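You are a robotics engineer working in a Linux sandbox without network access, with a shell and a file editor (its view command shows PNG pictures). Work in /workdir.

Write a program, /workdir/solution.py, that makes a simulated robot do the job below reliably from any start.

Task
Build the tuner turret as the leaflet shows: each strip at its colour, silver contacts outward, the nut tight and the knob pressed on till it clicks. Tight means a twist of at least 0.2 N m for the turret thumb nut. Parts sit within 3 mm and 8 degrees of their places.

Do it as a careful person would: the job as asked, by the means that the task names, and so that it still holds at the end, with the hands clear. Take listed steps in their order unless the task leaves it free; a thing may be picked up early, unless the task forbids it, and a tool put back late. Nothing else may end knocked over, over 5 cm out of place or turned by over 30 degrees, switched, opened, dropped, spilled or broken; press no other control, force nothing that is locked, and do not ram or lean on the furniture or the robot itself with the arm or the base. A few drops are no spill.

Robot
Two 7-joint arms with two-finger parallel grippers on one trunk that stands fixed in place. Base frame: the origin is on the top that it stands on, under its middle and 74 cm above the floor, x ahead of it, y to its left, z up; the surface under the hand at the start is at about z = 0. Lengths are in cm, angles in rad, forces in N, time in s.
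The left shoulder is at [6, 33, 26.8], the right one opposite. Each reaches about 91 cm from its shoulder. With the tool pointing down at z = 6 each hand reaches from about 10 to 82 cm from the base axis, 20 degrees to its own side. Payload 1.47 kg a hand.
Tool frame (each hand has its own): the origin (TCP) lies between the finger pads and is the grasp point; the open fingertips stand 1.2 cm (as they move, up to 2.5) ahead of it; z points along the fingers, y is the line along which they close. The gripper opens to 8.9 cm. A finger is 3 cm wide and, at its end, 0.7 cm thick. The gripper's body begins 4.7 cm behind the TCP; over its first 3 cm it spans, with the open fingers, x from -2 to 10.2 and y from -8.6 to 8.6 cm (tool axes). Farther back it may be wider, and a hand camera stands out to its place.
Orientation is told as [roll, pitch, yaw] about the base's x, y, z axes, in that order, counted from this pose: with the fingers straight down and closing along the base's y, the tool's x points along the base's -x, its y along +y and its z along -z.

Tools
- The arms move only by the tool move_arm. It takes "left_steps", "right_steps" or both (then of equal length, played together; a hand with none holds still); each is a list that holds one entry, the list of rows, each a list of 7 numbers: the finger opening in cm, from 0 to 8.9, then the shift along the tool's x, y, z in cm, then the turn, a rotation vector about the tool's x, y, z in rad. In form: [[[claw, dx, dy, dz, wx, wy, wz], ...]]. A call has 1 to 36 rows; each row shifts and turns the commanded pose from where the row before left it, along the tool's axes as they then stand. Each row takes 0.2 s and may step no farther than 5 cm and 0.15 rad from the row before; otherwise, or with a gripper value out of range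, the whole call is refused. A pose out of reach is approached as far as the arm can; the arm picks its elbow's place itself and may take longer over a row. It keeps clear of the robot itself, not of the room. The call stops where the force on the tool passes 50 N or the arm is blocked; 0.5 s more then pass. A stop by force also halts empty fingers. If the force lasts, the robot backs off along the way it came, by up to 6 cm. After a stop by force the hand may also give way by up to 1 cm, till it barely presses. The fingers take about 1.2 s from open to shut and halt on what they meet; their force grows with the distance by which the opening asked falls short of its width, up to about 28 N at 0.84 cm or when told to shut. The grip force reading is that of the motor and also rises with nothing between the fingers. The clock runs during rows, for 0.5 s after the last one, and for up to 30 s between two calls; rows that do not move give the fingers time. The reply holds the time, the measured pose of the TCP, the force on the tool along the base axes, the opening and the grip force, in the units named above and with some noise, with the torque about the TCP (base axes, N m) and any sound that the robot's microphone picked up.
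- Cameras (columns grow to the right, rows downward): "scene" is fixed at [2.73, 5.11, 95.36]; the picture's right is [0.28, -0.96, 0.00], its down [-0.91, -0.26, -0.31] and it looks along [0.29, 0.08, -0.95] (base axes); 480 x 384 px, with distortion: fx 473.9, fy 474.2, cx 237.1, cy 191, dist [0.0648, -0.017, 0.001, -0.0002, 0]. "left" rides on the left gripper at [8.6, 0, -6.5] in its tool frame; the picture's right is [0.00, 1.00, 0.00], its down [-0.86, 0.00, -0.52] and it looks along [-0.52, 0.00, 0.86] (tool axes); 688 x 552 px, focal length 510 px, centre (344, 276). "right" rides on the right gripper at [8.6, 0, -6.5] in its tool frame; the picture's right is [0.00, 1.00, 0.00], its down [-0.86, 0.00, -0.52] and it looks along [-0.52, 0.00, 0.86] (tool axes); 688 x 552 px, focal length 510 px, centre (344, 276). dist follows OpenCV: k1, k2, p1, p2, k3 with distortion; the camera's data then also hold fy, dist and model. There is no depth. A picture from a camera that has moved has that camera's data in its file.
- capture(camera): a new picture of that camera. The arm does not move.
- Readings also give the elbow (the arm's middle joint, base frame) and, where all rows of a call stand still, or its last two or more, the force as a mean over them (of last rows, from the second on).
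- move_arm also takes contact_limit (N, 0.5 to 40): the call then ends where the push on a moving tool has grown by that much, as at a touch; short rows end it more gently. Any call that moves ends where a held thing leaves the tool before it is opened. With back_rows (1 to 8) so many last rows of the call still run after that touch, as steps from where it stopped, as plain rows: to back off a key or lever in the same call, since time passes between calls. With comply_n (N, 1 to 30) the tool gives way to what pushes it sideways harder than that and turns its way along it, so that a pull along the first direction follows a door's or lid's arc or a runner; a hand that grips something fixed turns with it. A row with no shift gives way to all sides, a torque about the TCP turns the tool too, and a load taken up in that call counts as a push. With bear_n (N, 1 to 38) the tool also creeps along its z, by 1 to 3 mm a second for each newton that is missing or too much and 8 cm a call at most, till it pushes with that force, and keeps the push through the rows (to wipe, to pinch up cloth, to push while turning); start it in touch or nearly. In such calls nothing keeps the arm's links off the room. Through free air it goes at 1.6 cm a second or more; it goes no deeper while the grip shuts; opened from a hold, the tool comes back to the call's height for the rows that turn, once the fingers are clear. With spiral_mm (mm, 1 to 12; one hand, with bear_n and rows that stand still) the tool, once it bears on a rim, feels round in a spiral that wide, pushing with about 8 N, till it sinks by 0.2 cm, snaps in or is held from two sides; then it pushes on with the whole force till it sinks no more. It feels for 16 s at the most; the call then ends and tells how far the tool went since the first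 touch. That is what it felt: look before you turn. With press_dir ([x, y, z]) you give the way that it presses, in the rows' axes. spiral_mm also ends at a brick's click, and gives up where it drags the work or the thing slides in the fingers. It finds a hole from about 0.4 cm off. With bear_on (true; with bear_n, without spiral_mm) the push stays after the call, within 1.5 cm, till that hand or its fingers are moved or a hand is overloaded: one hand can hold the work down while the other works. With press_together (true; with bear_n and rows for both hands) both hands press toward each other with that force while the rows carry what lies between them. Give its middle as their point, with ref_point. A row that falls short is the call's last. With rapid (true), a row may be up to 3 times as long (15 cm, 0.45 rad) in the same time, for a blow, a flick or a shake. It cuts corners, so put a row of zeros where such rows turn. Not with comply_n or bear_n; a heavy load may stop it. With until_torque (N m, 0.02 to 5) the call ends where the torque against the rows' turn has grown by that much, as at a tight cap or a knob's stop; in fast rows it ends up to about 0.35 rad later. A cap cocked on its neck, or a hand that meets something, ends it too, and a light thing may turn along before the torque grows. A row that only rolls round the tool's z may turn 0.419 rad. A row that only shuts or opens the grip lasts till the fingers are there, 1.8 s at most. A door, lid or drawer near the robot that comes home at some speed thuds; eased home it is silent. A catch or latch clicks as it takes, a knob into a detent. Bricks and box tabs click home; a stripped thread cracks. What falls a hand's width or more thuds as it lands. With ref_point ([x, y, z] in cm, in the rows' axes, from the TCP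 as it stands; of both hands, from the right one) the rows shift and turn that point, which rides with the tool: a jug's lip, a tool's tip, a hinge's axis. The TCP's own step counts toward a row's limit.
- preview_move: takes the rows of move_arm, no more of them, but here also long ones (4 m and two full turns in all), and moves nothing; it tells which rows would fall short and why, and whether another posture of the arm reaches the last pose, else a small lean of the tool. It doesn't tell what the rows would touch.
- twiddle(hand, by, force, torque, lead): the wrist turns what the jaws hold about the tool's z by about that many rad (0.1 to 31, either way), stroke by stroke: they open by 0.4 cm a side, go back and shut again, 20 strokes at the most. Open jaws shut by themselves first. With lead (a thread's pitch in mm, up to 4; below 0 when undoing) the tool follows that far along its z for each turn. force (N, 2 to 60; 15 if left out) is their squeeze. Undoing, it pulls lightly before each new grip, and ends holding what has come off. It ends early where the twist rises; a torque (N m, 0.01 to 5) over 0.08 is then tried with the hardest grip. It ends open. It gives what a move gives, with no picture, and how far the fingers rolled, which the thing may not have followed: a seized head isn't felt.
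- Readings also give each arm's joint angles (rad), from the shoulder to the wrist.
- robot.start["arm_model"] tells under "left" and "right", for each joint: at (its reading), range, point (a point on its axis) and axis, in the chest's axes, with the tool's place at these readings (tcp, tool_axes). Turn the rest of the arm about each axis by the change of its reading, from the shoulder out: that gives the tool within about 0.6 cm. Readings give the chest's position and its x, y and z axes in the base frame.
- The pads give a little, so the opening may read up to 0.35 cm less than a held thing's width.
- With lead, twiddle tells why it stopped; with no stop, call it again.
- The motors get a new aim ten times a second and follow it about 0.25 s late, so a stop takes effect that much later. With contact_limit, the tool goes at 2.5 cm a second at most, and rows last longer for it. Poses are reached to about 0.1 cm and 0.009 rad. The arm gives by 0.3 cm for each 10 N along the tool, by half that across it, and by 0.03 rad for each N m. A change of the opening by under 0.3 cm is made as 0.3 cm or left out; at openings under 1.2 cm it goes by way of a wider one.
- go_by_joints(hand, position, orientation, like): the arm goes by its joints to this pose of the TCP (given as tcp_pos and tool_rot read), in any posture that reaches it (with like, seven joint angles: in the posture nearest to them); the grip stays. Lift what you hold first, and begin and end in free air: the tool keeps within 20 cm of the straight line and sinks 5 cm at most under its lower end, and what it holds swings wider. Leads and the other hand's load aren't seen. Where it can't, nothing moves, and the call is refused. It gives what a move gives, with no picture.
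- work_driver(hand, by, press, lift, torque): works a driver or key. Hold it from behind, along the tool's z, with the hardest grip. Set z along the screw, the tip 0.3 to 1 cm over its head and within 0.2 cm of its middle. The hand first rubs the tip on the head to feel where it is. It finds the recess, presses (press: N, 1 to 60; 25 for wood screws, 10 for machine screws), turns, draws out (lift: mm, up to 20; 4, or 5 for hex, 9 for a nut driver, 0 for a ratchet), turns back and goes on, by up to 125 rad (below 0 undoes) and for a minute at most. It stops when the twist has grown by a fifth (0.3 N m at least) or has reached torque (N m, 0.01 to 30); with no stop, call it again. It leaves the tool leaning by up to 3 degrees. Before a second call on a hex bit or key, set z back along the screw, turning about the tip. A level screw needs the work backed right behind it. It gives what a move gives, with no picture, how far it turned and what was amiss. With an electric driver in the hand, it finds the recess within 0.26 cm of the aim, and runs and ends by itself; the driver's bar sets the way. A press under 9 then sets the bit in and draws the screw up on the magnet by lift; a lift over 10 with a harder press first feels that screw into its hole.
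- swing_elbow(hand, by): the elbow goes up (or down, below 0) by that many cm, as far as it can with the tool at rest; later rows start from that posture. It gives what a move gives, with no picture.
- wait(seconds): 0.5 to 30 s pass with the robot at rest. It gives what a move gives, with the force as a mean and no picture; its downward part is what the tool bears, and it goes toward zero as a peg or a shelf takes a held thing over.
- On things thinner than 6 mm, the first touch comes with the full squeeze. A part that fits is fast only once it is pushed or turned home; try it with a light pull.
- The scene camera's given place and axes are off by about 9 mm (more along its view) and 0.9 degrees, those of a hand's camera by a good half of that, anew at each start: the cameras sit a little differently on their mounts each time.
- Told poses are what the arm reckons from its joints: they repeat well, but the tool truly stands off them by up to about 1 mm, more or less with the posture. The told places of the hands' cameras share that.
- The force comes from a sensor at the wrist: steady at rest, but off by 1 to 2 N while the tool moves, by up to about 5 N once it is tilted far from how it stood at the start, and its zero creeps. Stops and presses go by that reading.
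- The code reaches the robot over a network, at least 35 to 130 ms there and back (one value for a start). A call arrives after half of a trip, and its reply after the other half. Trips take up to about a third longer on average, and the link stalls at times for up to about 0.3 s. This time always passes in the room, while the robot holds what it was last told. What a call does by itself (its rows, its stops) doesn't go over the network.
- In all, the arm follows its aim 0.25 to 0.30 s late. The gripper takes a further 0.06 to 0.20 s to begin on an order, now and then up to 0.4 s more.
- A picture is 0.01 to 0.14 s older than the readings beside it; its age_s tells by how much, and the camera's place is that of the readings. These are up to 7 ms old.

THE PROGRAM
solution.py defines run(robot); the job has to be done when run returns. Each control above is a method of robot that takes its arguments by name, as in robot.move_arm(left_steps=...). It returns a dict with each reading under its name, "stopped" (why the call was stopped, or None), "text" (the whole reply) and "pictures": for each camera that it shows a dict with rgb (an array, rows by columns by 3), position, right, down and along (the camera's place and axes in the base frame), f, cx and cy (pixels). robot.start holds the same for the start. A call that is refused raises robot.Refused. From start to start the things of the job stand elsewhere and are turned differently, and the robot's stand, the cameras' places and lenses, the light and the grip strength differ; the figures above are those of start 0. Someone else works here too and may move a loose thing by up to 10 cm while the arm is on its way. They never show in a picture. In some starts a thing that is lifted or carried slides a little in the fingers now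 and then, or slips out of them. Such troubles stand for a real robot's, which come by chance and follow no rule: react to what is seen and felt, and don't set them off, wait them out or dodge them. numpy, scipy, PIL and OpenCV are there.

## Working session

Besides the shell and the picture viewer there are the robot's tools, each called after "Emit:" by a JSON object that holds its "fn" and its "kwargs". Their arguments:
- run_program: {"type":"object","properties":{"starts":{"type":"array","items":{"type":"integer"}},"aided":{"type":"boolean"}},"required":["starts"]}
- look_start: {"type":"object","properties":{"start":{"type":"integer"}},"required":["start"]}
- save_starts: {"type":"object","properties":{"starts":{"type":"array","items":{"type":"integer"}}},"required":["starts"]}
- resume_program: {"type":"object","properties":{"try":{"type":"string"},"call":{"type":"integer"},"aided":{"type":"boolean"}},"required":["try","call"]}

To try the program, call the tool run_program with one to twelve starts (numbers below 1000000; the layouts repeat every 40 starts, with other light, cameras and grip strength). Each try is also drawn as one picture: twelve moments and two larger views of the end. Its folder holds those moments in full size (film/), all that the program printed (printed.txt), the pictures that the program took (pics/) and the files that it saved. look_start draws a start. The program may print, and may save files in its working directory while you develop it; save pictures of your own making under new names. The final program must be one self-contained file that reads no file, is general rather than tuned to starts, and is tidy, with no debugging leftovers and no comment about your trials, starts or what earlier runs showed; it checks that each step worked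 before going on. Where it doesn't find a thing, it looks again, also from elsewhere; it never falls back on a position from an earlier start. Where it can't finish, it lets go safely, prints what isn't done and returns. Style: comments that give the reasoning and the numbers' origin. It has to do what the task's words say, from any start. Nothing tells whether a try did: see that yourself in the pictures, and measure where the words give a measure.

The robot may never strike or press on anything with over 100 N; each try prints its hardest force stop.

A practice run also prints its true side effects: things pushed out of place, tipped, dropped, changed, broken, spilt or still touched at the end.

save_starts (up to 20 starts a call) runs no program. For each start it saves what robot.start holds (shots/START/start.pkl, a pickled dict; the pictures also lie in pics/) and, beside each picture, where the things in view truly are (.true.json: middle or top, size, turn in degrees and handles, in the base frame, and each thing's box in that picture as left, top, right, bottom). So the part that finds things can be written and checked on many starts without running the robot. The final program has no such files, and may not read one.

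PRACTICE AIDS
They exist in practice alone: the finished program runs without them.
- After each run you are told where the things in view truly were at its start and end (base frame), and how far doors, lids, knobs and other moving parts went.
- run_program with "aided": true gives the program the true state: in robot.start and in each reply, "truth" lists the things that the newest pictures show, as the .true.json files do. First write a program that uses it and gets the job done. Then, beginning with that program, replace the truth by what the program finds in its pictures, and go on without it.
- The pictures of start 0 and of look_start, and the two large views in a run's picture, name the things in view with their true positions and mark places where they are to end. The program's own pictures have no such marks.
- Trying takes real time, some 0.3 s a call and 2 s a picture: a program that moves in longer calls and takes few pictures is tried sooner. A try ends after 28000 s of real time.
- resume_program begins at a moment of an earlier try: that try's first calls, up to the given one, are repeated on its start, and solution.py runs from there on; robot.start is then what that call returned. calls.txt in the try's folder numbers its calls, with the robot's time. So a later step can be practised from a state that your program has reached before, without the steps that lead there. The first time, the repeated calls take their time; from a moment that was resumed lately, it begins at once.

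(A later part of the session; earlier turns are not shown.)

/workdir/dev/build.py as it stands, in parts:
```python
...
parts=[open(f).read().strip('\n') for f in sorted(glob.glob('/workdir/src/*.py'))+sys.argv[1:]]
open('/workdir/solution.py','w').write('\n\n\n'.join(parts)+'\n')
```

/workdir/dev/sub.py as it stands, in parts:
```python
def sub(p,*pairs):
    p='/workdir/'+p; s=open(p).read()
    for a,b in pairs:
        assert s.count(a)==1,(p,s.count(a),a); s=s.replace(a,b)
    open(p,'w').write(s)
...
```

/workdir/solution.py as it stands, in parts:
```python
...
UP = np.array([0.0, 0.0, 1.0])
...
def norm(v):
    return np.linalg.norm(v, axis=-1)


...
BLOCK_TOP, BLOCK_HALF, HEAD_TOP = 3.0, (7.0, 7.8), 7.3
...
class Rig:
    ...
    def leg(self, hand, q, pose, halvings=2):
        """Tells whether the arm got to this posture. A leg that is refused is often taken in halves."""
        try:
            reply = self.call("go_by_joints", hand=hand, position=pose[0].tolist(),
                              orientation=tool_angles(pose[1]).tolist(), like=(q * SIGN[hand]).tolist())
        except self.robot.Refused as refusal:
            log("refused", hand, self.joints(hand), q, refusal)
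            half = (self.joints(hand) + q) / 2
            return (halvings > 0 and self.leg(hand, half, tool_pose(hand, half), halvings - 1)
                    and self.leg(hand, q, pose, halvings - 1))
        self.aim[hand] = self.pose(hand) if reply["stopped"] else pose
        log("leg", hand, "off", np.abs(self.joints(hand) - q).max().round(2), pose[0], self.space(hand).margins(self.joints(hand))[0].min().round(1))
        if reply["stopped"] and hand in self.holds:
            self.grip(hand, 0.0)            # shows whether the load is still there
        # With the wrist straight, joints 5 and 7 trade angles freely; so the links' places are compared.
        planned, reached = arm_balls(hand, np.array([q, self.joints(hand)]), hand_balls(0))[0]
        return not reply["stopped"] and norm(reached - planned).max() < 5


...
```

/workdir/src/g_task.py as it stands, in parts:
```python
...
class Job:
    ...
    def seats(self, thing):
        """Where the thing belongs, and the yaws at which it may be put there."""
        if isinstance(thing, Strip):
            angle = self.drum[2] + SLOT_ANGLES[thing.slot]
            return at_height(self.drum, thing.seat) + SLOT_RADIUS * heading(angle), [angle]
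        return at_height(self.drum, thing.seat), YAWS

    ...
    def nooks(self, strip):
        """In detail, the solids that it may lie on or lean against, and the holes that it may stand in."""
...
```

```bash
cd /workdir && sed -n 1,330p src/g_task.py
```

```text
# ---------------------------------------------------------------------------------------------
# The job.
# ---------------------------------------------------------------------------------------------

FINGER = 2.5                # the fingertips stand this far ahead of the TCP when nearly shut
CARRY = TRAVEL_FLOOR + 0.5  # height of a carried thing's underside
SLOT_RADIUS = 3.3           # from the spindle to the middle of a seated strip's head
YAWS = np.arange(12) * PI / 6
# Close to its own column an arm only gets there with the hand leaning.
PITCHES = ((0.0,), (-0.17, 0.17), (-0.3, 0.3), (-0.45, 0.45), (-0.6, 0.6))
# Before they are screwed or pressed home, these two rest higher than their seats.
REST = {NUT: 14.0, KNOB: 14.95}
EARLY = 1.2                 # a strip is let go this far over the bottom of a socket, and slides down the rest
TIGHT = 0.27                # N m; the task asks for 0.2, and the pads slip on the nut at about 0.33


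def grasp_pose(thing, place, yaw, pitch):
    """The tool pose that holds the thing at this place.

    A leaning finger, 3 cm wide, dips one corner; the low parts are taken near that corner."""
    R = tool_axes(yaw, pitch)
    x = np.clip(-3 * pitch, -0.9, 0.9) if isinstance(thing, Part) else 0.0
    return place + (thing.tips + (1.5 - abs(x)) * abs(np.sin(pitch))) * UP - R @ [x, 0, FINGER], R


def approach(thing, yaw, pitch):
    """The way to a thing on the bench, for 1 cm up: along the fingers, which gets under the mast's beam.
    Only a strip has to leave its socket straight up."""
    along = tool_axes(yaw, pitch)[:, 2]
    return along / along[2] if isinstance(thing, Part) else UP


def way_down(place, way_up=UP):
    """Places on a straight line from carrying height to this one."""
    return [place + height * way_up for height in np.linspace(CARRY - place[2], 0, 4)]


def descent(thing, place, yaw, pitch, way_up=UP):
    return [grasp_pose(thing, point, yaw, pitch) for point in way_down(place, way_up)]


def release(thing, place):
    """Where a thing is let go that is to end up at this place."""
    return place + EARLY * UP if isinstance(thing, Strip) else place


def stray_ways(strip, pose, side, solids):
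    """The ways (cost, thing, its frame, tool pose) to take a strip that lies or leans: those that can stand it up, with
    the fingers at its head and pointing toward its foot, and those that can lay it flat, the best first."""
    middle, R, standing, laying = pose[:3], strip_axes(pose, side), [], []
    for tool, grip, lack, skew in strip_grips(middle, R, solids):
        along, width = tool[1][:, 2], STRIP_GRIPS[grip][2]
        lean, slant = np.arccos(np.clip([-along[2], -along @ R[:, 2]], -1, 1))
        if grip < 2 and not skew and slant < 1.35:
            standing.append(((lean ** 2 + slant ** 2) / 2 + lack, strip, (middle - 3.4 * R[:, 2], R), tool))
        if abs(slant - PI / 2) < 0.9:
            up = np.cross(R[:, 2], np.cross(R[:, 2], along)) / np.sin(slant)
            under = min(-0.6, ((tool[0] - middle + finger_points(width) @ tool[1].T) @ up).min())
            frame = middle + under * up, np.c_[R[:, 2], np.cross(up, R[:, 2]), up]
            laying.append((lean ** 2 + lack + 2 * skew + 0.1 * grip - under / 2, Thing(strip.name, 1.2, 3.4, width, 0, 0), frame, tool))
    return standing, sorted(laying, key=lambda way: way[0])


class Hold:
    """How a thing sits in a hand: its underside and its axes in the tool's frame."""

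    def __init__(self, thing, hand, tool, frame):
        self.thing, self.hand = thing, hand
        self.offset, self.axes = (frame[0] - tool[0]) @ tool[1], tool[1].T @ frame[1]

    def tool_pose(self, place, yaw):
        R = turn(2, yaw) @ self.axes.T
        return place - R @ self.offset, R

    def underside(self, tool):
        return tool[0] + tool[1] @ self.offset

    def balls(self):
        points = np.vstack([circle(self.thing.radius, z, 4)[0] for z in np.arange(0.4, self.thing.height, 2)])
        return np.c_[self.offset + points @ self.axes.T, np.full(len(points), 0.4)]


class Job:
    def __init__(self, robot):
        self.rig = Rig(robot)
        self.strips = [Strip(slot) for slot in range(12)]
        self.drum = self.block = None       # x, y and yaw
        self.sockets = None                 # the one that each strip stands in
        self.drums = {}                     # the drum as each calibrated arm reckons it, up to 0.2 cm apart
        self.views = []                     # of the whole bench
        self.done = []

    # ----- Getting to know the bench -----

    def look_at(self, target, distance, yaws, slant, hands=None):
        """A picture of `target` toward one of these yaws, or None if no hand gets there."""
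        rig = self.rig
        stop = rig.travel((rig.stops(hands or self.drums or HANDS,
                                     {(yaw, spin): [look_pose(target, distance, yaw, slant, spin)]
                                      for yaw in yaws for spin in spins}, 8.9, cost=spins[-1])
                           for spins in ((0.0,), (-0.8, 0.8), (-1.6, 1.6), (-2.6, 2.6))), 8.9)
        return stop and rig.look(stop.hand)

    def more_views(self):
        """Yields pictures of the bench piece by piece, for a thing that hasn't been found yet."""
        for x in (22, 6, 38):
            for y in self.rig.wall - np.array([46, 68, 24]):
                view = self.look_at(np.array([x, y, 0]), 40, YAWS, 0.25)
                if view:
                    yield view

    def find(self, name, finder):
        """What the finder makes of the pictures of the bench; more are taken until it succeeds."""
        for extra in chain([[]], ([view] for view in self.more_views())):
            self.views += extra
            found = finder(self.views)
            if found is not None:
                return found
        raise Trouble(f"the {name} wasn't found")

    def prepare(self):
        rig = self.rig
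        wall = find_wall(rig.view("left", rig.robot.start["pictures"]["left"]))
        rig.wall = wall or SHOULDER["left"][1] + 15         # while unseen, as close as the arm allows
        tag("survey")
        for hand, y in (("right", -12), ("right", 14), ("left", min(rig.wall - 20, 48))):
            view = self.look_at(np.array([26, y, 0]), 48, (0.5, -0.5, 0, PI / 2, -PI / 2), 0.0, [hand])
            self.views += [view] if view else []
        rig.wall = wall or self.find("wall", lambda views: find_wall(views[-1]))
        self.drum = self.find("drum", find_drum)
        leaflets = find_leaflets(*bench_map(self.views))
        if leaflets:
            rig.solids = {f"leaflet {k}": solid for k, solid in enumerate(leaflets)}
        # Other jobs stand to the right, with a leaflet each and a picture tube 20 cm tall.
        rig.solids["neighbours"] = Solid(self.drum[:2] + [40, -100], LEAFLET_TOP, half=(46, 50))
        tag("cal")
        for hand in HANDS:
            self.calibrate(hand)
        if not self.drums:
            raise Trouble("no camera made out the drum")
        rig.solids.update(spindle=Solid(self.drum, SPINDLE_TOP, radius=0.3, gap=0.0), drum=Solid(self.drum, 9.7, radius=4.5),
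                          base=Solid(self.drum, 1.4, half=(6.8, 6.8), yaw=self.drum[2]))
        self.block = self.find("block of strips", lambda views: find_block(views, rig.wall))
        tag("block")
        self.read_block()
        for part in PARTS:
            self.search(part, self.views)

    def calibrate(self, hand):
        """Looks at the drum from all round, with the tool upright as it will be at work."""
        rig, views = self.rig, []
        stops = rig.stops([hand], {k: [(at_height(self.drum, 21.5) + 2 * heading(yaw), tool_axes(yaw))]
                                   for k, yaw in enumerate(YAWS)}, 6.0)
        sides = np.unique([stop.choice for stop in stops if stop.cost < AWKWARD])
        for count in (4, 3) if len(sides) >= 4 else ():
            for side in sides[np.linspace(4 - count, len(sides), count, endpoint=False).astype(int)]:
                if rig.travel([[stop for stop in stops if stop.choice == side]], 6.0):
                    views.append(rig.look(hand))
            # A view from straight above tells a shift of the camera from a tilt.
            if rig.travel([rig.stops([hand], {(yaw, side): [look_pose(at_height(self.drum, 0) + side * heading(yaw + PI / 2), 30, yaw)]
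                                              for yaw in YAWS[sides] for side in (-5, 5)}, 6.0)], 6.0):
                views.append(rig.look(hand))
            drum, support = calibrate(views, self.drum) if len(views) >= 4 else (None, 0)
            if support > 0.5:
                self.drum = self.drums[hand] = drum
                return

    def read_block(self):
        """Looks at the strips twice, from their front or back, so that no glare falsifies a colour."""
        sides = self.block[2] + np.array([0, PI])
        looks = (self.look_at(at_height(self.block, 5), 30, sides + offset, CAMERA_TILT) for offset in (0.25, -0.25, 0.0, 0.4, -0.4))
        views = list(islice(filter(None, looks), 2))
        if not views:
            raise Trouble("the strips can't be seen from close by")
        block = np.mean([align_block(view, self.block) for view in views], 0)
        block, self.sockets = read_block(views, block)
        self.place_block(block)

    def place_block(self, block):
        self.block = block
        self.rig.solids["block"] = Solid(block, HEAD_TOP, half=BLOCK_HALF, yaw=block[2])
        for strip, socket in zip(self.strips, self.sockets):
            strip.place = at_height(block, HEAD_TOP - strip.height) + turn(2, block[2]) @ SOCKETS[socket]
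            strip.yaw = block[2]

    def follow_block(self, strip):
        """Looks for the block anew, with this strip and the later ones still in it."""
        for distance, slant in ((40, 0.2), (50, 0.0)):
            view = self.look_at(at_height(self.block, 3), distance, YAWS, slant)
            block = view and find_block([view], self.rig.wall, self.sockets[strip.slot:], self.block[2])
            if block is not None:
                self.place_block(block)
                return

    def search(self, part, views):
        """Finds a part in these pictures, else round its last place, else anywhere on the bench."""
        last = part.place
        gone = [place for other in PARTS[:PARTS.index(part)] for place in other.misses + [other.place]]    # old pictures show them

        def doubt(place):
            # The job's parts are laid out within 33 cm of the drum; a part that was moved is within 10 of where it was.
            astray = abs(place[1] - self.drum[1]) - 33 if last is None else norm(place - last[:2]) - 12
            return np.clip(0.03 * astray, 0, 0.3) + 0.3 * sum(norm(place - spot[:2]) < 1.5 for spot in part.misses + gone)

        nearby = (self.look_at(last, 36, YAWS[k:k + 4], 0.3) for k in (0, 4, 8) if last is not None)
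        best = -1, None, None
        for batch in chain([views], ([view] for view in chain(nearby, self.more_views()) if view)):
            for view in batch:
                for score, place in spot_part(view, part):
                    if score - doubt(place) > best[0]:
                        best = score - doubt(place), at_height(place, 0), view
            if best[0] > 0.62:
                break
        log("search", part.name, best[:2])
        if best[0] < 0.3:
            raise Trouble(f"the {part.name} wasn't found")
        _, part.place, part.view = best

    # ----- Taking a thing -----

    def seats(self, thing):
        """Where the thing belongs, and the yaws at which it may be put there."""
        if isinstance(thing, Strip):
            angle = self.drum[2] + SLOT_ANGLES[thing.slot]
            return at_height(self.drum, thing.seat) + SLOT_RADIUS * heading(angle), [angle]
        return at_height(self.drum, thing.seat), YAWS

    def grasps(self, thing, hands, goal, goal_yaws):
        """Yields tiers of stops over the thing from which it can be taken and brought to `goal`."""
        rig, strip = self.rig, isinstance(thing, Strip)
        # A strip fits between its neighbours only when it is held by its flanks.
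        turns = (PI, 0.0) if strip else YAWS
        crowding = {angle: 0.0 if strip else 20 * clutter(thing.view, thing, angle) for angle in turns}
        for pitches in PITCHES:
            tier = []
            for hand, pitch in product(hands, pitches):
                starts = rig.stops([hand], {angle: descent(thing, thing.place, thing.yaw + angle, pitch,
                                                           approach(thing, angle, pitch)) for angle in turns},
                                   thing.width + 1.8, cost=3 * abs(pitch))
                ends = rig.stops([hand] if starts else [],
                                 {angle: descent(thing, goal, goal_yaws[0] + angle, pitch) for angle in turns}, thing.width + 1)
                for start in starts:
                    onward = [end for end in ends if end.choice == start.choice or not strip]
                    if onward:
                        costs = toil(start.posture, np.array([end.posture for end in onward])) + [end.cost for end in onward]
                        tier.append(start._replace(cost=start.cost + costs.min() - 1 + crowding[start.choice],
                                                   choice=(thing.yaw + start.choice, pitch)))
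            yield tier

    def locate(self, thing, view):
        """Corrects the thing's place by a close look."""
        if isinstance(thing, Strip):
            place = find_head(view, thing.place, thing.yaw)
        else:
            place = find_part(view, thing, thing.place)
        if place is None:
            thing.misses.append(thing.place)
            raise Setback(f"the {thing.name} isn't where it was")
        thing.place = at_height(place, thing.place[2])
        compare(thing)

    def take(self, thing, stop):
        """Takes the thing from this stop above it."""
        rig, hand = self.rig, stop.hand
        log("take", thing.name, hand, stop.choice, thing.place)
        rig.way_up = approach(thing, *stop.choice)
        heights = (9.5,) if isinstance(thing, Strip) else (CARRY, 6.0)
        for height in heights if hand in self.drums else ():
            rig.glide(hand, *grasp_pose(thing, thing.place + height * rig.way_up, *stop.choice))
            self.locate(thing, rig.look(hand))
        tool = grasp_pose(thing, thing.place, *stop.choice)
        return self.seize(thing, (thing.place, turn(2, thing.yaw)), stop, tool, 2.5)

    def seize(self, thing, frame, stop, tool, feel):
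        """Goes down to the pose `tool`, the last `feel` cm gently, and lifts the thing whose place and axes are `frame`."""
        rig, hand = self.rig, stop.hand
        rig.glide(hand, tool[0] + feel * rig.way_up, tool[1], claw=max(rig.claw[hand], thing.width + 1.0))
        rig.glide(hand, *tool, step=0.5, contact_limit=6)
        if norm(rig.pose(hand)[0] - tool[0]) > 0.3:
            rig.shunned.append(stop)
            raise Setback(f"the fingers met something over the {thing.name}")
        hold = Hold(thing, hand, rig.aim[hand], frame)
        if abs(rig.grip(hand, 0.0) - thing.width) > 0.3:
            raise Setback(f"the fingers missed the {thing.name}")
        rig.holds[hand] = hold
        rig.rise(hand)
        return hold

    def fetch(self, thing):
        """Takes the thing with a hand that can also fit it."""
        rig, claw = self.rig, thing.width + 1.8
        stop = rig.travel(self.grasps(thing, self.drums, *self.seats(thing)), claw)
        if stop:
            return self.take(thing, stop)
        if isinstance(thing, Part):
            # Either hand may first bring it out to a free spot in the middle, where both get at it.
            spot, view = self.free_spot(), self.look_at(thing.place, 28, YAWS, 0.35)
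            if view:
                self.locate(thing, view)
                stop = rig.travel(self.grasps(thing, HANDS, spot, YAWS), claw)
            if stop:
                self.put_down(self.take(thing, stop), spot, YAWS)
                raise Setback(f"the {thing.name} has to be taken anew")
        raise Trouble(f"no arm reaches the {thing.name}")

    # ----- Putting it somewhere -----

    def carry(self, hold, place, yaws, solids=None):
        """Brings the thing over a place; returns the yaw at which it got there, or None."""
        rig = self.rig
        ways = {yaw: [hold.tool_pose(point, yaw) for point in way_down(place)] for yaw in yaws}
        stop = rig.travel([rig.stops([hold.hand], ways, solids=solids)])
        return stop and stop.choice

    def sink(self, hold, place, yaw, slack):
        """Lowers the thing to a place, feeling for the hole where it sticks; tells whether it got there."""
        rig, hand = self.rig, hold.hand
        rig.glide(hand, *hold.tool_pose(place - 0.3 * UP, yaw), step=0.3, contact_limit=5)
        for feel in ({}, {"spiral_mm": 3}, {"spiral_mm": 3}, None):
            there = hold.underside(rig.pose(hand))[2] < place[2] + slack
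            if there or feel is None:
                return there
            rig.rows(hand, [[0.0, *STILL]] * 3, bear_n=4, press_dir=(-hold.axes[:, 2]).tolist(), **feel)

    def let_go(self, hold):
        self.rig.holds.pop(hold.hand, None)
        self.rig.grip(hold.hand, hold.thing.width + 1.0)
        self.rig.rise(hold.hand)

    def free_spot(self):
```

```bash
cd /workdir && sed -n 330,700p src/g_task.py; cat dev/hooks.py dev/x_pdrop.py dev/x_pcollect.py /tmp/pd.py dev/S.py
```

```text
    def free_spot(self):
        """A place near the middle of the bench with 6 cm of bare bench round it, well off anything tall."""
        free = cv2.distanceTransform(bench_map(self.views)[0].astype(np.uint8), cv2.DIST_L2, 5) * MAP_STEP > 6
        for solid in self.rig.solids.values():
            free &= solid.distance(MAP + 3 * UP) > 9 if solid.top > 3 else True
        if not free.any():
            raise Trouble("there is no free spot on the bench")
        return MAP[free][norm(MAP[free] - [30, 5, 0]).argmin()]

    def put_back(self, hold):
        if isinstance(hold.thing, Strip):
            self.put_down(hold, hold.thing.place, [hold.thing.yaw])
        else:
            self.put_down(hold, self.free_spot(), YAWS)

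    def put_down(self, hold, place, yaws, solids=None):
        """Sets a thing on the bench or a strip into a socket."""
        rig, thing, strip = self.rig, hold.thing, isinstance(hold.thing, Strip)
        yaw = self.carry(hold, release(thing, place), yaws, solids)
        if yaw is None:
            raise Trouble(f"the {thing.name} can't be put down")
        rig.glide(hold.hand, *hold.tool_pose(place + 3.5 * UP, yaw))
        there = self.sink(hold, release(thing, place) + 0.3 * strip * UP, yaw, 0.5 if strip else 1.0)
        self.let_go(hold)
        if strip and not there:
            raise Slip(thing, place)
        thing.place, thing.yaw = place, yaw if strip else 0.0

    def insert(self, hold):
        """Puts a strip into its slot or a part on the spindle."""
        rig, thing, hand = self.rig, hold.thing, hold.hand
        seat, yaws = self.seats(thing)
        # A strip is let go 1.4 cm early, before the fingers meet its neighbours' heads, and slides home.
        rim, gap, depth = (DRUM_TOP, 3.5, thing.seat + 1.7) if isinstance(thing, Strip) else (
            SPINDLE_TOP, 0.6, REST.get(thing, thing.seat))
        yaw = self.carry(hold, seat, yaws)
        for _ in range(0 if yaw is None else 3):
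            # Looking at the drum from the very posture of the fitting takes out the arm's own error.
            view = rig.look(hand)
            compare(thing, hold, rig.pose(hand))
            place = seat + at_height(sight_drum(view, self.drums[hand]) - self.drum[:2], 0)
            rig.glide(hand, *hold.tool_pose(at_height(place, rim + gap), yaw), step=1.5)
            try:
                home = self.sink(hold, at_height(place, depth), yaw, 0.7)
            except Slip as slip:
                if slip.place[2] > rim - 0.8:
                    raise
                home = True                 # once in the slot or on the spindle, it can only slide down
            if home:
                tool = rig.pose(hand)
                self.let_go(hold)
                return tool
            rig.rise(hand)
        self.put_back(hold)
        raise Setback(f"the {thing.name} didn't go into place")

    def fit(self, thing):
        rig = self.rig
        for _ in range(8):
            try:
                hold = self.fetch(thing)
                tool = self.insert(hold)
                if thing is STAR:
                    self.true_star(hold.hand, tool)
                elif isinstance(thing, Strip):
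                    self.check_strip(thing, hold.hand, tool)
                return
            except Setback as setback:
                reason = setback
                log("SETBACK", setback, getattr(setback, "place", ""))
            self.back_off(thing)
            slipped = isinstance(reason, Slip)
            if isinstance(thing, Part):
                thing.place = at_height(reason.place, 0) if slipped else thing.place
                self.search(thing, [rig.look(rig.busy)])
                continue
            near = reason.place if slipped else thing.place
            if not slipped:
                self.follow_block(thing)
            self.regain(thing, near)
            if norm(thing.place - self.seats(thing)[0]) < 0.5:      # it fell into its own slot
                return
        raise Trouble(reason)

    def back_off(self, thing):
        rig = self.rig
        if rig.claw[rig.busy] < thing.width + 1:
            rig.grip(rig.busy, thing.width + 1.0)
        rig.rise(rig.busy)

    # ----- A strip that has gone astray -----

    def nooks(self, strip):
        """In detail, the solids that it may lie on or lean against, and the holes that it may stand in."""
        block, R = self.block, turn(2, self.block[2])
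        solids = list(dict(self.rig.solids, block=Solid(block, BLOCK_TOP, half=BLOCK_HALF, yaw=block[2]),
                           drum=Solid(self.drum, DRUM_TOP, radius=4.4), mast=Solid((0, 0), 7, radius=5)).values())
        solids += [Solid(SHOULDER[hand], top, radius) for hand in HANDS for top, radius in ((11, 5.2), (1.2, 7))]
        solids += [Solid(part.place, part.height, part.radius) for part in PARTS]
        holes = []
        for other, socket in zip(self.strips, self.sockets):
            seat, (yaw,) = self.seats(other)
            if other.slot < strip.slot:
                solids.append(Solid(seat, seat[2] + other.height, half=(0.6, 0.6), yaw=yaw))
            else:
                holes.append(Hole(seat, yaw, DRUM_TOP))
            if other.slot > strip.slot:
                solids.append(Solid(other.place, HEAD_TOP, half=(0.6, 0.6), yaw=other.yaw))
            else:
                place = at_height(block, HEAD_TOP - other.height) + R @ SOCKETS[socket]
                holes += [Hole(place, block[2], BLOCK_TOP), Hole(place + 2 * SHAFT * R[:, 0], block[2] + PI, BLOCK_TOP)]
        return solids, holes

    def seek(self, strip, near, solids, holes):
        """Looks for it from three sides, then closer at what seems to be it; if in vain, farther afield."""
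        around = [near + 22 * heading(yaw) for yaw in YAWS[::2]]
        for target in [near] + [place for place in around if place[0] > -8 and place[1] < self.rig.wall - 3] + [near]:
            target, slant = at_height(target, 2), 0.4
            for distance, reach, yaws in ((40, 18, YAWS), (30, 3, YAWS + PI / 3)):
                views = list(filter(None, (self.look_at(target, distance, yaws[k:k + 3], slant) for k in (0, 4, 8))))
                if not views:
                    break
                sighting = find_strip(views, strip, target, reach, solids, holes)
                target, slant = sighting.pose[:3], 0.4 + 0.3 * abs(np.cos(sighting.pose[4]))    # a steep one from lower down
            else:
                if sighting.score > 1.3:
                    return sighting
        raise Trouble(f"the {strip.name} wasn't found")

    def stray_stops(self, ways, goals, solids):
        """Stops over a stray strip from which one of these ways to take it leads on to one of the goals (place, yaw)."""
        rig, found = self.rig, []
        for (cost, thing, frame, tool), hand in product(ways, HANDS):
            hold, claw = Hold(thing, hand, tool, frame), thing.width + 1.0
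            poses = [(tool[0] + height * UP, tool[1]) for height in np.linspace(CARRY, 0, 4)]
            cost += AWKWARD * sum(norm(stop.pose[0] - poses[0][0]) < 0.8 for stop in rig.shunned)
            starts = rig.stops([hand], {0: poses}, claw, cost, solids=solids)
            onward = {}
            for k, (place, yaw) in enumerate(goals if starts else ()):
                end, axes = hold.tool_pose(place + EARLY * UP, yaw)
                if clearance(end + np.vstack([finger_points(thing.width), finger_points(claw)]) @ axes.T, solids).min() > 0.2:
                    onward[k] = [hold.tool_pose(point, yaw) for point in way_down(release(thing, place))]
            end = min(rig.stops([hand], onward, claw, solids=solids), key=lambda stop: stop.cost, default=None)
            found += [start._replace(cost=start.cost + end.cost, choice=(thing, frame, tool, *goals[end.choice]))
                      for start in starts if end]
        return found

    def stray_grasps(self, strip, sighting, solids, holes):
        """Yields tiers of stops over a strip that lies or leans. Its foot is too small to stand it on the bench, so it
        goes into a free socket. If no hand can do that, it is first laid out in the open so that one can."""
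        sockets = [(hole.place, hole.yaw) for hole in holes if hole.rim == BLOCK_TOP]
        standing, laying = stray_ways(strip, sighting.pose, sighting.side, solids)
        yield self.stray_stops(standing, sockets, solids)
        spot = self.free_spot()
        handy = (yaw for yaw in sighting.pose[3] + 5 * YAWS[1:] if any(stop.cost < AWKWARD for stop in self.stray_stops(
            stray_ways(strip, np.r_[spot + 0.6 * UP, yaw, PI / 2], sighting.side, solids)[0], sockets, solids)))
        goals = [(spot, yaw) for yaw in islice(handy, 4)]
        log("handy", spot, [round(np.degrees(yaw)) % 360 for _, yaw in goals])
        for k in range(0, len(laying) if goals else 0, 10):
            yield self.stray_stops(laying[k:k + 10], goals, solids)

    def regain(self, strip, near):
        """Finds the strip and sees to it that it stands upright, where it can be taken as from its socket."""
        rig, (solids, holes) = self.rig, self.nooks(strip)
        for _ in range(8):
            sighting = self.seek(strip, near, solids, holes)
            near, R = sighting.pose[:3], strip_axes(sighting.pose, sighting.side)
            compare_stray(strip, sighting)
            if R[2, 2] > 0.99:
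                strip.place, strip.yaw = near - 3.4 * UP, np.arctan2(R[1, 0], R[0, 0])
                return
            stop = rig.travel(self.stray_grasps(strip, sighting, solids, holes), 1.7)
            if stop is None:
                raise Trouble(f"the fingers can't get at the {strip.name}")
            thing, frame, tool, place, yaw = stop.choice
            log("stray", stop.hand, "stand" if thing is strip else "lay", thing.width, round(stop.cost, 1), tool[0], tool_angles(tool[1]), place, round(yaw, 2))
            try:
                self.put_down(self.seize(thing, frame, stop, tool, 8.0), place, [yaw], solids)
                if thing is strip:
                    return
                near = place
            except Setback as setback:
                log("SETBACK stray", setback, getattr(setback, "place", ""))
                near = setback.place if isinstance(setback, Slip) else near
                self.back_off(thing)
        raise Trouble(f"the {strip.name} can't be stood up")

    # ----- Finishing touches -----

    def check_strip(self, strip, hand, tool):
        """Looks whether the strip, let go from the pose `tool`, slid home, and pushes it there if not."""
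        rig, (seat, (yaw,)) = self.rig, self.seats(strip)
        rig.swivel(hand, 0.4)               # else the spindle may hide the head
        view = rig.look(hand)
        lift = head_lift(view, seat + at_height(sight_drum(view, self.drums[hand]) - self.drum[:2], 0), yaw)
        log("lift", lift)
        if lift < 0.35:
            return
        # Shut fingertips that lean meet the head at its edge, 0.6 cm off its middle.
        along = tool[1][:, 2]
        home = seat + (strip.height + 0.6 * norm(along[:2]) / -along[2]) * UP - FINGER * along
        rig.grip(hand, 0.0)
        rig.glide(hand, home + 3 * UP, tool[1])
        rig.glide(hand, home - 0.1 * UP, step=0.3, contact_limit=10)
        stuck = rig.pose(hand)[0][2] > home[2] + 0.25
        rig.rise(hand)
        if stuck:
            raise Trouble(f"the {strip.name} doesn't go all the way into its slot")

    def true_star(self, hand, tool):
        """Turns the star till its teeth point at the strips. Its hub has flats, so any grip turns it a
        little, but not one from the pose `tool` in which it was let go."""
        rig, seat = self.rig, at_height(self.drums[hand], STAR.seat)
        for _ in range(4):
            pose, support = fit_star(rig.look(hand), seat)
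            off = wrap(pose[2] - self.drum[2], PI / 6)
            log("star", support, np.degrees(off))
            if abs(off) < 0.05:
                return
            rig.glide(hand, tool[0] + 2 * UP, tool[1])
            rig.glide(hand, tool[0] + 0.05 * UP, step=0.5, contact_limit=6)
            rig.grip(hand, 0.0)
            tool = seat + turn(2, -off) @ (tool[0] - seat), turn(2, -off) @ tool[1]
            rig.glide(hand, tool[0] + 0.05 * UP, tool[1])
            rig.grip(hand, STAR.width + 1.0)
            rig.rise(hand)
        raise Trouble("the detent star doesn't stay in line with the strips")

    def over_spindle(self, thing, height, claw, rolls):
        """Brings an upright hand over the spindle, with room to go down to the thing at `height` and to
        roll by one of `rolls`. Returns the hand, its yaw, that roll and the spindle's place."""
        rig, place = self.rig, at_height(self.drum, height)
        stop = rig.travel((rig.stops(self.drums, {(yaw, roll): descent(thing, place, yaw, 0.0) for yaw in YAWS}, claw, k, roll)
                           for k, roll in enumerate(rolls)), claw)
        if stop is None:
            raise Trouble(f"no hand gets straight over the {thing.name}")
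        return stop.hand, *stop.choice, sight_drum(rig.look(stop.hand), self.drums[stop.hand])

    def tighten(self):
        """Runs the nut down its six turns with a light grip, then pulls it tight with the hardest."""
        rig, claw, height = self.rig, NUT.width + 1.2, REST[NUT]
        hand, yaw, roll, centre = self.over_spindle(NUT, NUT.seat, claw, (2.4, 1.2))
        wanted, firm, seated = TIGHT, 0, False
        for _ in range(int(55 / roll) + 10):
            rig.glide(hand, *grasp_pose(NUT, at_height(centre, height), yaw, 0.0), claw=claw, step=1.0)
            if not seated:
                seated = rig.call("twiddle", hand=hand, by=roll, force=15, torque=0.08, lead=1.25)["stopped"]
                rig.aim[hand] = rig.pose(hand)
                height = max(NUT.seat, height - 0.125 * roll / (2 * PI))
                continue
            rig.grip(hand, 0.0)
            # The torque is counted from the grip's own, so it has to be reached three times.
            if rig.rows(hand, [[0.0, 0, 0, 0, 0, 0, 0.05]] * 20, until_torque=wanted)["stopped"]:
                firm += 1
            else:
                wanted, seated = max(0.23, wanted - 0.02), firm > 0
            rig.grip(hand, claw)
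            if firm == 3:
                break
        rig.rise(hand)
        if firm < 3:
            raise Trouble("the thumb nut didn't get tight")

    def press_knob(self):
        """Presses on the middle of the knob with the fingers shut, harder each time, until it clicks."""
        rig = self.rig
        hand, _, _, centre = self.over_spindle(KNOB, KNOB.seat + KNOB.height - KNOB.tips, 0.0, (0.0,))
        rig.glide(hand, at_height(centre, KNOB.seat + KNOB.height - 0.3 + FINGER), step=0.2, contact_limit=4)
        clicked = any("heard: snap" in rig.rows(hand, [[0.0, *STILL]] * 15, bear_n=force)["text"] for force in (28, 33, 38))
        rig.rise(hand)
        if not clicked:
            raise Trouble("the knob didn't click")

    def build(self):
        """The leaflet's steps: the strips by their numbers, then the stack on the spindle."""
        self.prepare()
        for thing in self.strips + PARTS:
            tag(thing.name)
            self.fit(thing)
            if thing is NUT:
                self.tighten()
            if thing is KNOB:
                self.press_knob()
            self.done.append(thing)
            self.rig.shunned.clear()

    def withdraw(self):
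        """Puts down what a hand still holds, and takes the arms out of the way."""
        rig = self.rig
        for hold in list(rig.holds.values()):
            try:
                self.put_back(hold)
            except Trouble:                 # then straight down, onto whatever is there
                place = rig.aim[hold.hand][0] - hold.underside(rig.aim[hold.hand])[2] * UP
                rig.holds.pop(hold.hand, None)
                rig.glide(hold.hand, place, step=0.5, contact_limit=4)
                self.let_go(hold)
        for hand in HANDS:
            rig.rise(hand)
            rig.park(hand)


def run(robot):
    job = Job(robot)
    try:
        job.build()
    except Trouble as trouble:
        print(f"Stopped: {trouble}. Not done:", ", ".join(thing.name for thing in job.strips + PARTS if thing not in job.done))
    try:
        job.withdraw()
    except Trouble as trouble:
        print(f"The arms aren't put away: {trouble}.")
import pickle
np.set_printoptions(precision=2,suppress=True,linewidth=220)
_N=[0]; _LOG=open('log.txt','w'); TAG=['']; TRUTH={}
def log(*a): print(*a,file=_LOG,flush=True)
def keep(rig,hand,reply):
    _N[0]+=1; pic=dict(reply['pictures'][hand]); name=f'v{_N[0]:03d}_{hand}_{TAG[0]}'
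    for t in reply.get('truth') or []: TRUTH[t['name']]=t
    cv2.imwrite(name+'.png',pic.pop('rgb')[:,:,::-1])
    pickle.dump(dict(pic=pic,tcp=rig.pose(hand)[0],hand=hand,opening=rig.opening(hand),truth=reply.get('truth'),mount=rig.lens[hand].mount.copy(),gain=rig.lens[hand].gain.copy(),q=rig.joints(hand),hold=(rig.holds[hand].offset,rig.holds[hand].axes) if hand in rig.holds else None),open(name+'.pkl','wb'))
    log('picture',name)
_call=Rig.call
def _logged(self,control,**k):
    try: o=_call(self,control,**k)
    except Setback:
        log('LOST in',control,self.now['time_s'],self.now['stopped'],[l[:160] for l in self.now['text'].split('\n') if 'heard' in l]); raise
    extra=[l[:160] for l in o['text'].split('\n') if not any(l.startswith(x) for x in('time_s','left_','right_','chest','left joints','right joints','head','stops so'))]
    h=k.get('hand') or ('left' if 'left_steps' in k else 'right')
    if control!='wait' and (control!='go_by_joints' or extra):
        log(f"  {control} {h} t={o['time_s']} p={o[h+'_tcp_pos']} F={o[h+'_ft_force']} o={o[h+'_opening']}",{a:b for a,b in k.items() if 'steps' not in a and a not in('press_dir','like','orientation','hand')} or '',extra or '')
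    for hand,hold in self.holds.items():
        t=truth_of(hold.thing,{t['name']:t for t in o.get('truth') or []})
        if t:
            tool=self.pose(hand); A=tool[1]@hold.axes; e=(np.array(t['centre'])-hold.underside(tool)-A[:,2]*t['size'][2]/2)@tool[1]
            dt=t['tilt']-np.degrees(np.arccos(np.clip(A[2,2],-1,1)))
            if norm(e-getattr(hold,'_e',0))>0.25 or abs(dt-getattr(hold,'_t',0))>3:
                log('SLID',hold.thing.name,o['time_s'],control,e,'dtilt',round(dt),t['centre'],'open',o[hand+'_opening']); hold._e=e; hold._t=dt
    if any('leant' in l for l in extra): print('LEANT',o['time_s'],extra)
    return o
Rig.call=_logged
def tag(name): TAG[0]=name.replace(' strip','').split()[-1]; log('=====',name)
def compare(thing,hold=None,tool=None):
    key=thing.name.replace(' strip',' channel')
    for n,t in TRUTH.items():
        if n.startswith(key) or (key.split()[-1] in n and 'channel' not in key):
            if hold is None: mid=thing.place+UP*t['size'][2]/2; yaw=thing.yaw
            else: A=tool[1]@hold.axes; mid=hold.underside(tool)+A[:,2]*t['size'][2]/2; yaw=np.arctan2(A[1,0],A[0,0])
            e=np.array(t['centre'])-mid
            log('TRUTH',n,'held' if hold else 'lying','err',e if hold is None else e@tool[1],'tilt',t.get('tilt'),'dyaw',round(np.degrees(wrap(np.radians(t['yaw']-90)-yaw,PI/6)),1))

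def truth_of(thing,T):
    key=thing.name.replace(' strip',' channel')
    for n,t in T.items():
        if n.startswith(key) or (key.split()[-1] in n and 'channel' not in key): return t

def compare_stray(strip,s):
    t=truth_of(strip,TRUTH)
    log('STRAY',strip.name,'score',round(s.score,2),'side',s.side,'hole',bool(s.hole),s.pose,*(('err',s.pose[:3]-t['centre'],'tilt',round(np.degrees(s.pose[4])),t['tilt']) if t else ()))
def run(robot):
    job=Job(robot); rig=job.rig; job.prepare()
    rng=np.random.default_rng(int(abs(sum(robot.start['right_tcp_pos']))*100+job.block[0]*1000))
    rise=rig.rise; fetch=job.fetch; left=[0]
    def dropping(part):
        h=rng.choice([rng.uniform(6,17),17.6],p=[0.4,0.6])
        def part_rise(hand):
            rig.rise=rise
            rig.glide(hand,rig.aim[hand][0]+2*rig.way_up,step=1.0); rig.glide(hand,rig.aim[hand][0]+(h-2)*rig.way_up); rig.way_up=UP
        rig.rise=part_rise
        try: hold=fetch(part)
        finally: rig.rise=rise
        left[0]-=1
        if left[0]==0: job.fetch=fetch
        hand=hold.hand; share=0
        if h>17.5:
            share=rng.uniform(0.1,1.0); go=rig.go
            def part_go(hand,goal,pose):
                way=rig.space(hand).route(rig.joints(hand),goal)
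                if way is None: return False
                q=way[0]+(way[1]-way[0])*share
                return go(hand,q,tool_pose(hand,q))
            rig.go=part_go
            try: job.carry(hold,*job.seats(part))
            finally: rig.go=go
        spot=hold.underside(rig.pose(hand)); del rig.holds[hand]
        rig.rows(hand,[[part.width+1,*(rng.normal(size=2)*0.15),0,*(rng.normal(size=3)*0.02)]])
        tag('drop'+part.name.split()[-1]); log('DROP',part.name,'h',round(h,1),round(share,2),spot)
        t=truth_of(part,{t['name']:t for t in rig.call('wait',seconds=1.0)['truth']})
        v=rig.look(hand); t=truth_of(part,TRUTH); log('LIES',t and (t['centre'],t['tilt']),'drum',job.drum)
        raise Slip(part,spot)
    pickle.dump(dict(block=job.block,sockets=job.sockets,drum=job.drum,wall=rig.wall),open('job.pkl','wb'))
    for thing in job.strips+PARTS:
        tag(thing.name)
        job.fetch=fetch
        if thing in PARTS: job.fetch=dropping; left[0]=1
        try:
            job.fit(thing); log('FITTED',thing.name,rig.now['time_s'])
            if thing is NUT: job.tighten()
            if thing is KNOB: job.press_knob()
        except Trouble as e:
            log('TROUBLE',e); print(thing.name,e)
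            for hold in list(rig.holds.values()): del rig.holds[hold.hand]
            rig.grip(rig.busy,4.0); rig.rise(rig.busy)
    job.withdraw()
def run(robot):
    job=Job(robot); rig=job.rig; job.prepare()
    rng=np.random.default_rng(int(abs(sum(robot.start['right_tcp_pos']))*100+job.block[0]*1000))
    out=dict(block=job.block,sockets=job.sockets,drum=job.drum,wall=rig.wall,drops=[])
    for part in PARTS:
        try:
            for _ in range(3):
                try: hold=job.fetch(part); break
                except Setback: job.back_off(part); job.search(part,[rig.look(rig.busy)])
            else: continue
            hand=hold.hand; kind=rng.integers(3)
            spot=job.free_spot() if kind==0 else at_height(job.drum,0)+rng.uniform(3,8)*heading(rng.uniform(0,7))
            tilt=rng.uniform(0.5,1.3) if kind==0 else rng.uniform(0,0.6)
            for t in (tilt,tilt/2,0):
                ch={}
                for yaw in YAWS:
                    R=tool_axes(yaw,t); ch[yaw]=[(spot+21*UP-R@hold.offset,R)]
                if rig.travel([rig.stops([hand],ch)]): break
            spot=hold.underside(rig.pose(hand)); del rig.holds[hand]
            rig.rows(hand,[[part.width+1,*(rng.normal(size=2)*0.3),0,*(rng.normal(size=3)*0.03)]])
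            name=part.name.split()[-1]; tag('drop'+name); TRUTH.clear(); n0=_N[0]
            for k in (0,4,8): job.look_at(at_height(spot,2),40,YAWS[k:k+3],0.4)
            t=truth_of(part,TRUTH); n1=_N[0]
            target=np.array(t['centre']) if t else at_height(spot,2)
            for k in (0,4,8): job.look_at(target,30,(YAWS+PI/3)[k:k+3],0.4)
            t=truth_of(part,TRUTH); log('LIES',name,spot,t and (t['centre'],t['tilt'],t['yaw']))
            out['drops'].append(dict(part=part.name,near=spot,far=(n0+1,n1),close=(n1+1,_N[0]),truth=t,others={p.name:p.place for p in PARTS if p is not part}))
            if t: part.place=at_height(t['centre'],0)
            pickle.dump(out,open('job.pkl','wb'))
        except Trouble as e:
            log('TROUBLE',e); rig.holds.clear(); rig.grip(rig.busy,5.0); rig.rise(rig.busy)
exec(open('/workdir/dev/S.py').read())
def pdrops():
    out=[]
    for d in sorted(_g.glob('/workdir/runs/037*'),key=lambda d:int(d.split('start')[1])):
        J=pickle.load(open(d+'/job.pkl','rb'))
        for x in J['drops']:
            x['part']=[p for p in PARTS if p.name==x['part']][0]; x['dir']=d; x['J']=J; x['id']=d.split('start')[1]+x['part'].name.split()[-1]
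            out.append(x)
    return out
def pviews(x,k): return [load(f"{x['dir']}/v{n:03d}_*.png") for n in range(x[k][0],x[k][1]+1)]
def crop(v,c,r=4,n=110):
    p=v.pixels(np.array(c,float)); h=r*v.focal/norm(v.camera()[0]-c); sc=n/(2*h)
    return cv2.warpAffine(show(v,0.7),np.array([[sc,0,n/2-sc*p[0]],[0,sc,n/2-sc*p[1]]]),(n,n),flags=cv2.INTER_CUBIC)
import glob as _g, pickle, sys
for _f in sorted(_g.glob('/workdir/src/*.py')): exec(compile(open(_f).read(),_f,'exec'))
np.set_printoptions(precision=2,suppress=True,linewidth=200)
def log(*a): pass
def start(s): return pickle.load(open(f'/workdir/shots/{s}/start.pkl','rb'))
def keep(*a): pass
def load(f,lens=None,own=True):
    f=sorted(_g.glob(f))[0]; d=pickle.load(open(f[:-4]+'.pkl','rb')); d['pic']['rgb']=cv2.imread(f[:-4]+'.png')[:,:,::-1]
    if lens is None:
        lens=Camera(); lens.gain=d['gain']
        if own: lens.mount=d['mount']
    v=View(d['pic'],d['tcp'],lens,d['opening']); v.truth={t['name']:t for t in d['truth'] or []}; v.hand=d['hand']; v.file=f; v.q=d['q']; v.hold=d.get('hold'); return v
def show(v,gam=0.8): return np.ascontiguousarray((255*np.clip(v.image[:,:,::-1]/230,0,1)**gam).astype(np.uint8))
def sheet(ims,cols,name='/workdir/viz/t.png',sc=1):
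    ims=[cv2.resize(i,None,fx=sc,fy=sc,interpolation=cv2.INTER_AREA if sc<1 else cv2.INTER_CUBIC) for i in ims]
    H=max(i.shape[0] for i in ims); W=max(i.shape[1] for i in ims)
    ims=[cv2.copyMakeBorder(i,0,H-i.shape[0],0,W-i.shape[1],0) for i in ims]
    while len(ims)%cols: ims.append(ims[0]*0)
    cv2.imwrite(name,np.vstack([np.hstack(ims[i:i+cols]) for i in range(0,len(ims),cols)]))
def old(f,lens):
    f=sorted(_g.glob(f))[0]; d=pickle.load(open(f,'rb')); v=View(d,d['tcp'],lens,d['open']); v.file=f; return v
def overlay(v,X,free=None,box=None,sc=3,gam=0.7,col=(0,255,0)):
    px=v.pixels(X); ok=v.shows(px)&(True if free is None else free); px=px[ok]
    if box is None:
        c=(px.min(0)+px.max(0))/2; h=(px.max(0)-px.min(0)).max()/2+12; box=(c[0],c[1],h)
    if sc>20: sc=sc/(2*box[2])
    n=int(round(2*box[2]*sc)); M=np.array([[sc,0,n/2-sc*box[0]],[0,sc,n/2-sc*box[1]]])
    im=cv2.warpAffine(show(v,gam),M,(n,n),flags=cv2.INTER_CUBIC)
    for p in px@M[:,:2].T+M[:,2]: cv2.circle(im,tuple(np.round(p*8).astype(int)),8,col,-1,cv2.LINE_AA,3)
    return im
def layout(s):
    L=pickle.load(open('/workdir/dev/layouts.pkl','rb'))[s%40]
    L['drum']=np.array([22. if L['drum'][0]<24.5 else 27.,round((L['wall']-48.7)/5)*5+3,PI]); return L
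class Fake:
    class Refused(Exception): pass
    def __init__(s,k): s.start=start(k)
def tag(*a): pass
def compare(*a): pass
GRID={c:(x,y) for x,row in zip((-5,0,5),(('purple','pink','green','brown'),('black','yellow','white','red'),('orange','grey','teal','blue'))) for y,c in zip((-6,-2,2,6),row)}
def offline(s):
    L=layout(s); job=Job(Fake(s%40)); rig=job.rig; rig.wall=L['wall']; job.drum=L['drum']; T=L['T']
    rig.solids=dict(n=Solid(job.drum[:2]+[40,-100],LEAFLET_TOP,half=(46,50)),spindle=Solid(job.drum,SPINDLE_TOP,radius=0.3,gap=0.0),drum=Solid(job.drum,9.7,radius=4.5))
    rig.claw={'left':3,'right':3}
    for hand in HANDS:
        st=rig.stops([hand],{k:[(at_height(job.drum,21.5)+2*heading(yaw),tool_axes(yaw))] for k,yaw in enumerate(YAWS)},6.0)
        if len({s.choice for s in st if s.cost<AWKWARD})>=4: job.drums[hand]=job.drum
    t=T['yellow channel strip']; yaw=np.radians(t['yaw']-90); c=np.array(t['centre'])-turn(2,yaw)@[*GRID['yellow'],3.4]; job.block=np.r_[c[:2],yaw]
    rig.solids['block']=Solid(c,HEAD_TOP,half=BLOCK_HALF,yaw=yaw)
    for th in job.strips:
        th.place=c+turn(2,yaw)@[*GRID[STRIPS[th.slot]],0]; th.yaw=yaw
        t=T.get(STRIPS[th.slot]+' channel strip'); assert t is None or norm(th.place[:2]-t['centre'][:2])<0.4,(th.name,th.place,t)
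    for th in PARTS:
        t=[t for n,t in T.items() if th.name.split()[-1] in n]; th.place=at_height(t[0]['centre'],0) if t else None
    return job
def compare_stray(*a): pass
```

```bash
cd /workdir && cat dev/sub.py dev/rep.sh && python - <<'E'
exec(open('dev/sub.py').read())
sub('src/g_task.py',("""        rig, (solids, holes) = self.rig, self.nooks(strip)
""","""        rig, (solids, holes) = self.rig, self.nooks(strip)
        homes = [self.seats(strip)[0]] + [hole.place for hole in holes if hole.rim == BLOCK_TOP]
"""),("""            if R[2, 2] > 0.99:
""","""            if R[2, 2] > 0.99 and norm(near - 3.4 * UP - homes).min() < 0.6:
"""),("Finds the strip and sees to it that it stands upright, where it can be taken as from its socket.","Finds the strip and sees to it that it stands in a socket, unless it fell into its own slot."))
E
cat > dev/final.py <<'E'
"""python dev/final.py: joins src/*.py into solution.py without the development calls"""
import glob,re,ast
text='\n\n\n'.join(open(f).read().strip('\n') for f in sorted(glob.glob('/workdir/src/*.py')))+'\n'
text=re.sub(r'(?m)^ *(log|keep|tag|compare|compare_stray)\(.*\n','',text)
text=text.replace(' as refusal:',':')
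ast.parse(text)
open('/workdir/solution.py','w').write(text)
E
python dev/final.py && python -m pyflakes solution.py; wc -l solution.py; python dev/build.py dev/hooks.py
```

```text
def sub(p,*pairs):
    p='/workdir/'+p; s=open(p).read()
    for a,b in pairs:
        assert s.count(a)==1,(p,s.count(a),a); s=s.replace(a,b)
    open(p,'w').write(s)
def cut(p,a,b,new):
    p='/workdir/'+p; s=open(p).read(); i=s.index(a); j=s.index(b,i) if b else len(s)
    open(p,'w').write(s[:i]+new+s[j:])
#!/bin/bash
# short report of runs
for d in "$@"; do echo "## $d $(cat $d/printed.txt | cut -c1-300 | tail -4)"; 
grep -h "SETBACK\|SLID\|LOST\|^refused\|no route\|stopped.*blocked\|^search\|^leg.*off \(0\.[3-9]\|[1-9]\)\|^lift \(0\.[3-9]\|[1-9]\)" $d/log.txt | grep -v "^search.*\(1\.0\|0\.[89]\)[0-9]*), arr" | cut -c1-200 | head -${N:-14}
echo "spirals $(grep -c spiral_mm $d/log.txt) legs $(grep -c '^leg' $d/log.txt) twiddles $(grep -c twiddle $d/log.txt) firm $(grep until_torque $d/log.txt | grep -c stopped)/$(grep -c until_torque $d/log.txt) snap $(grep -c snap $d/log.txt) thud $(grep -c thud $d/log.txt)"; done
1981 solution.py
python3.13: No module named pyflakes
```

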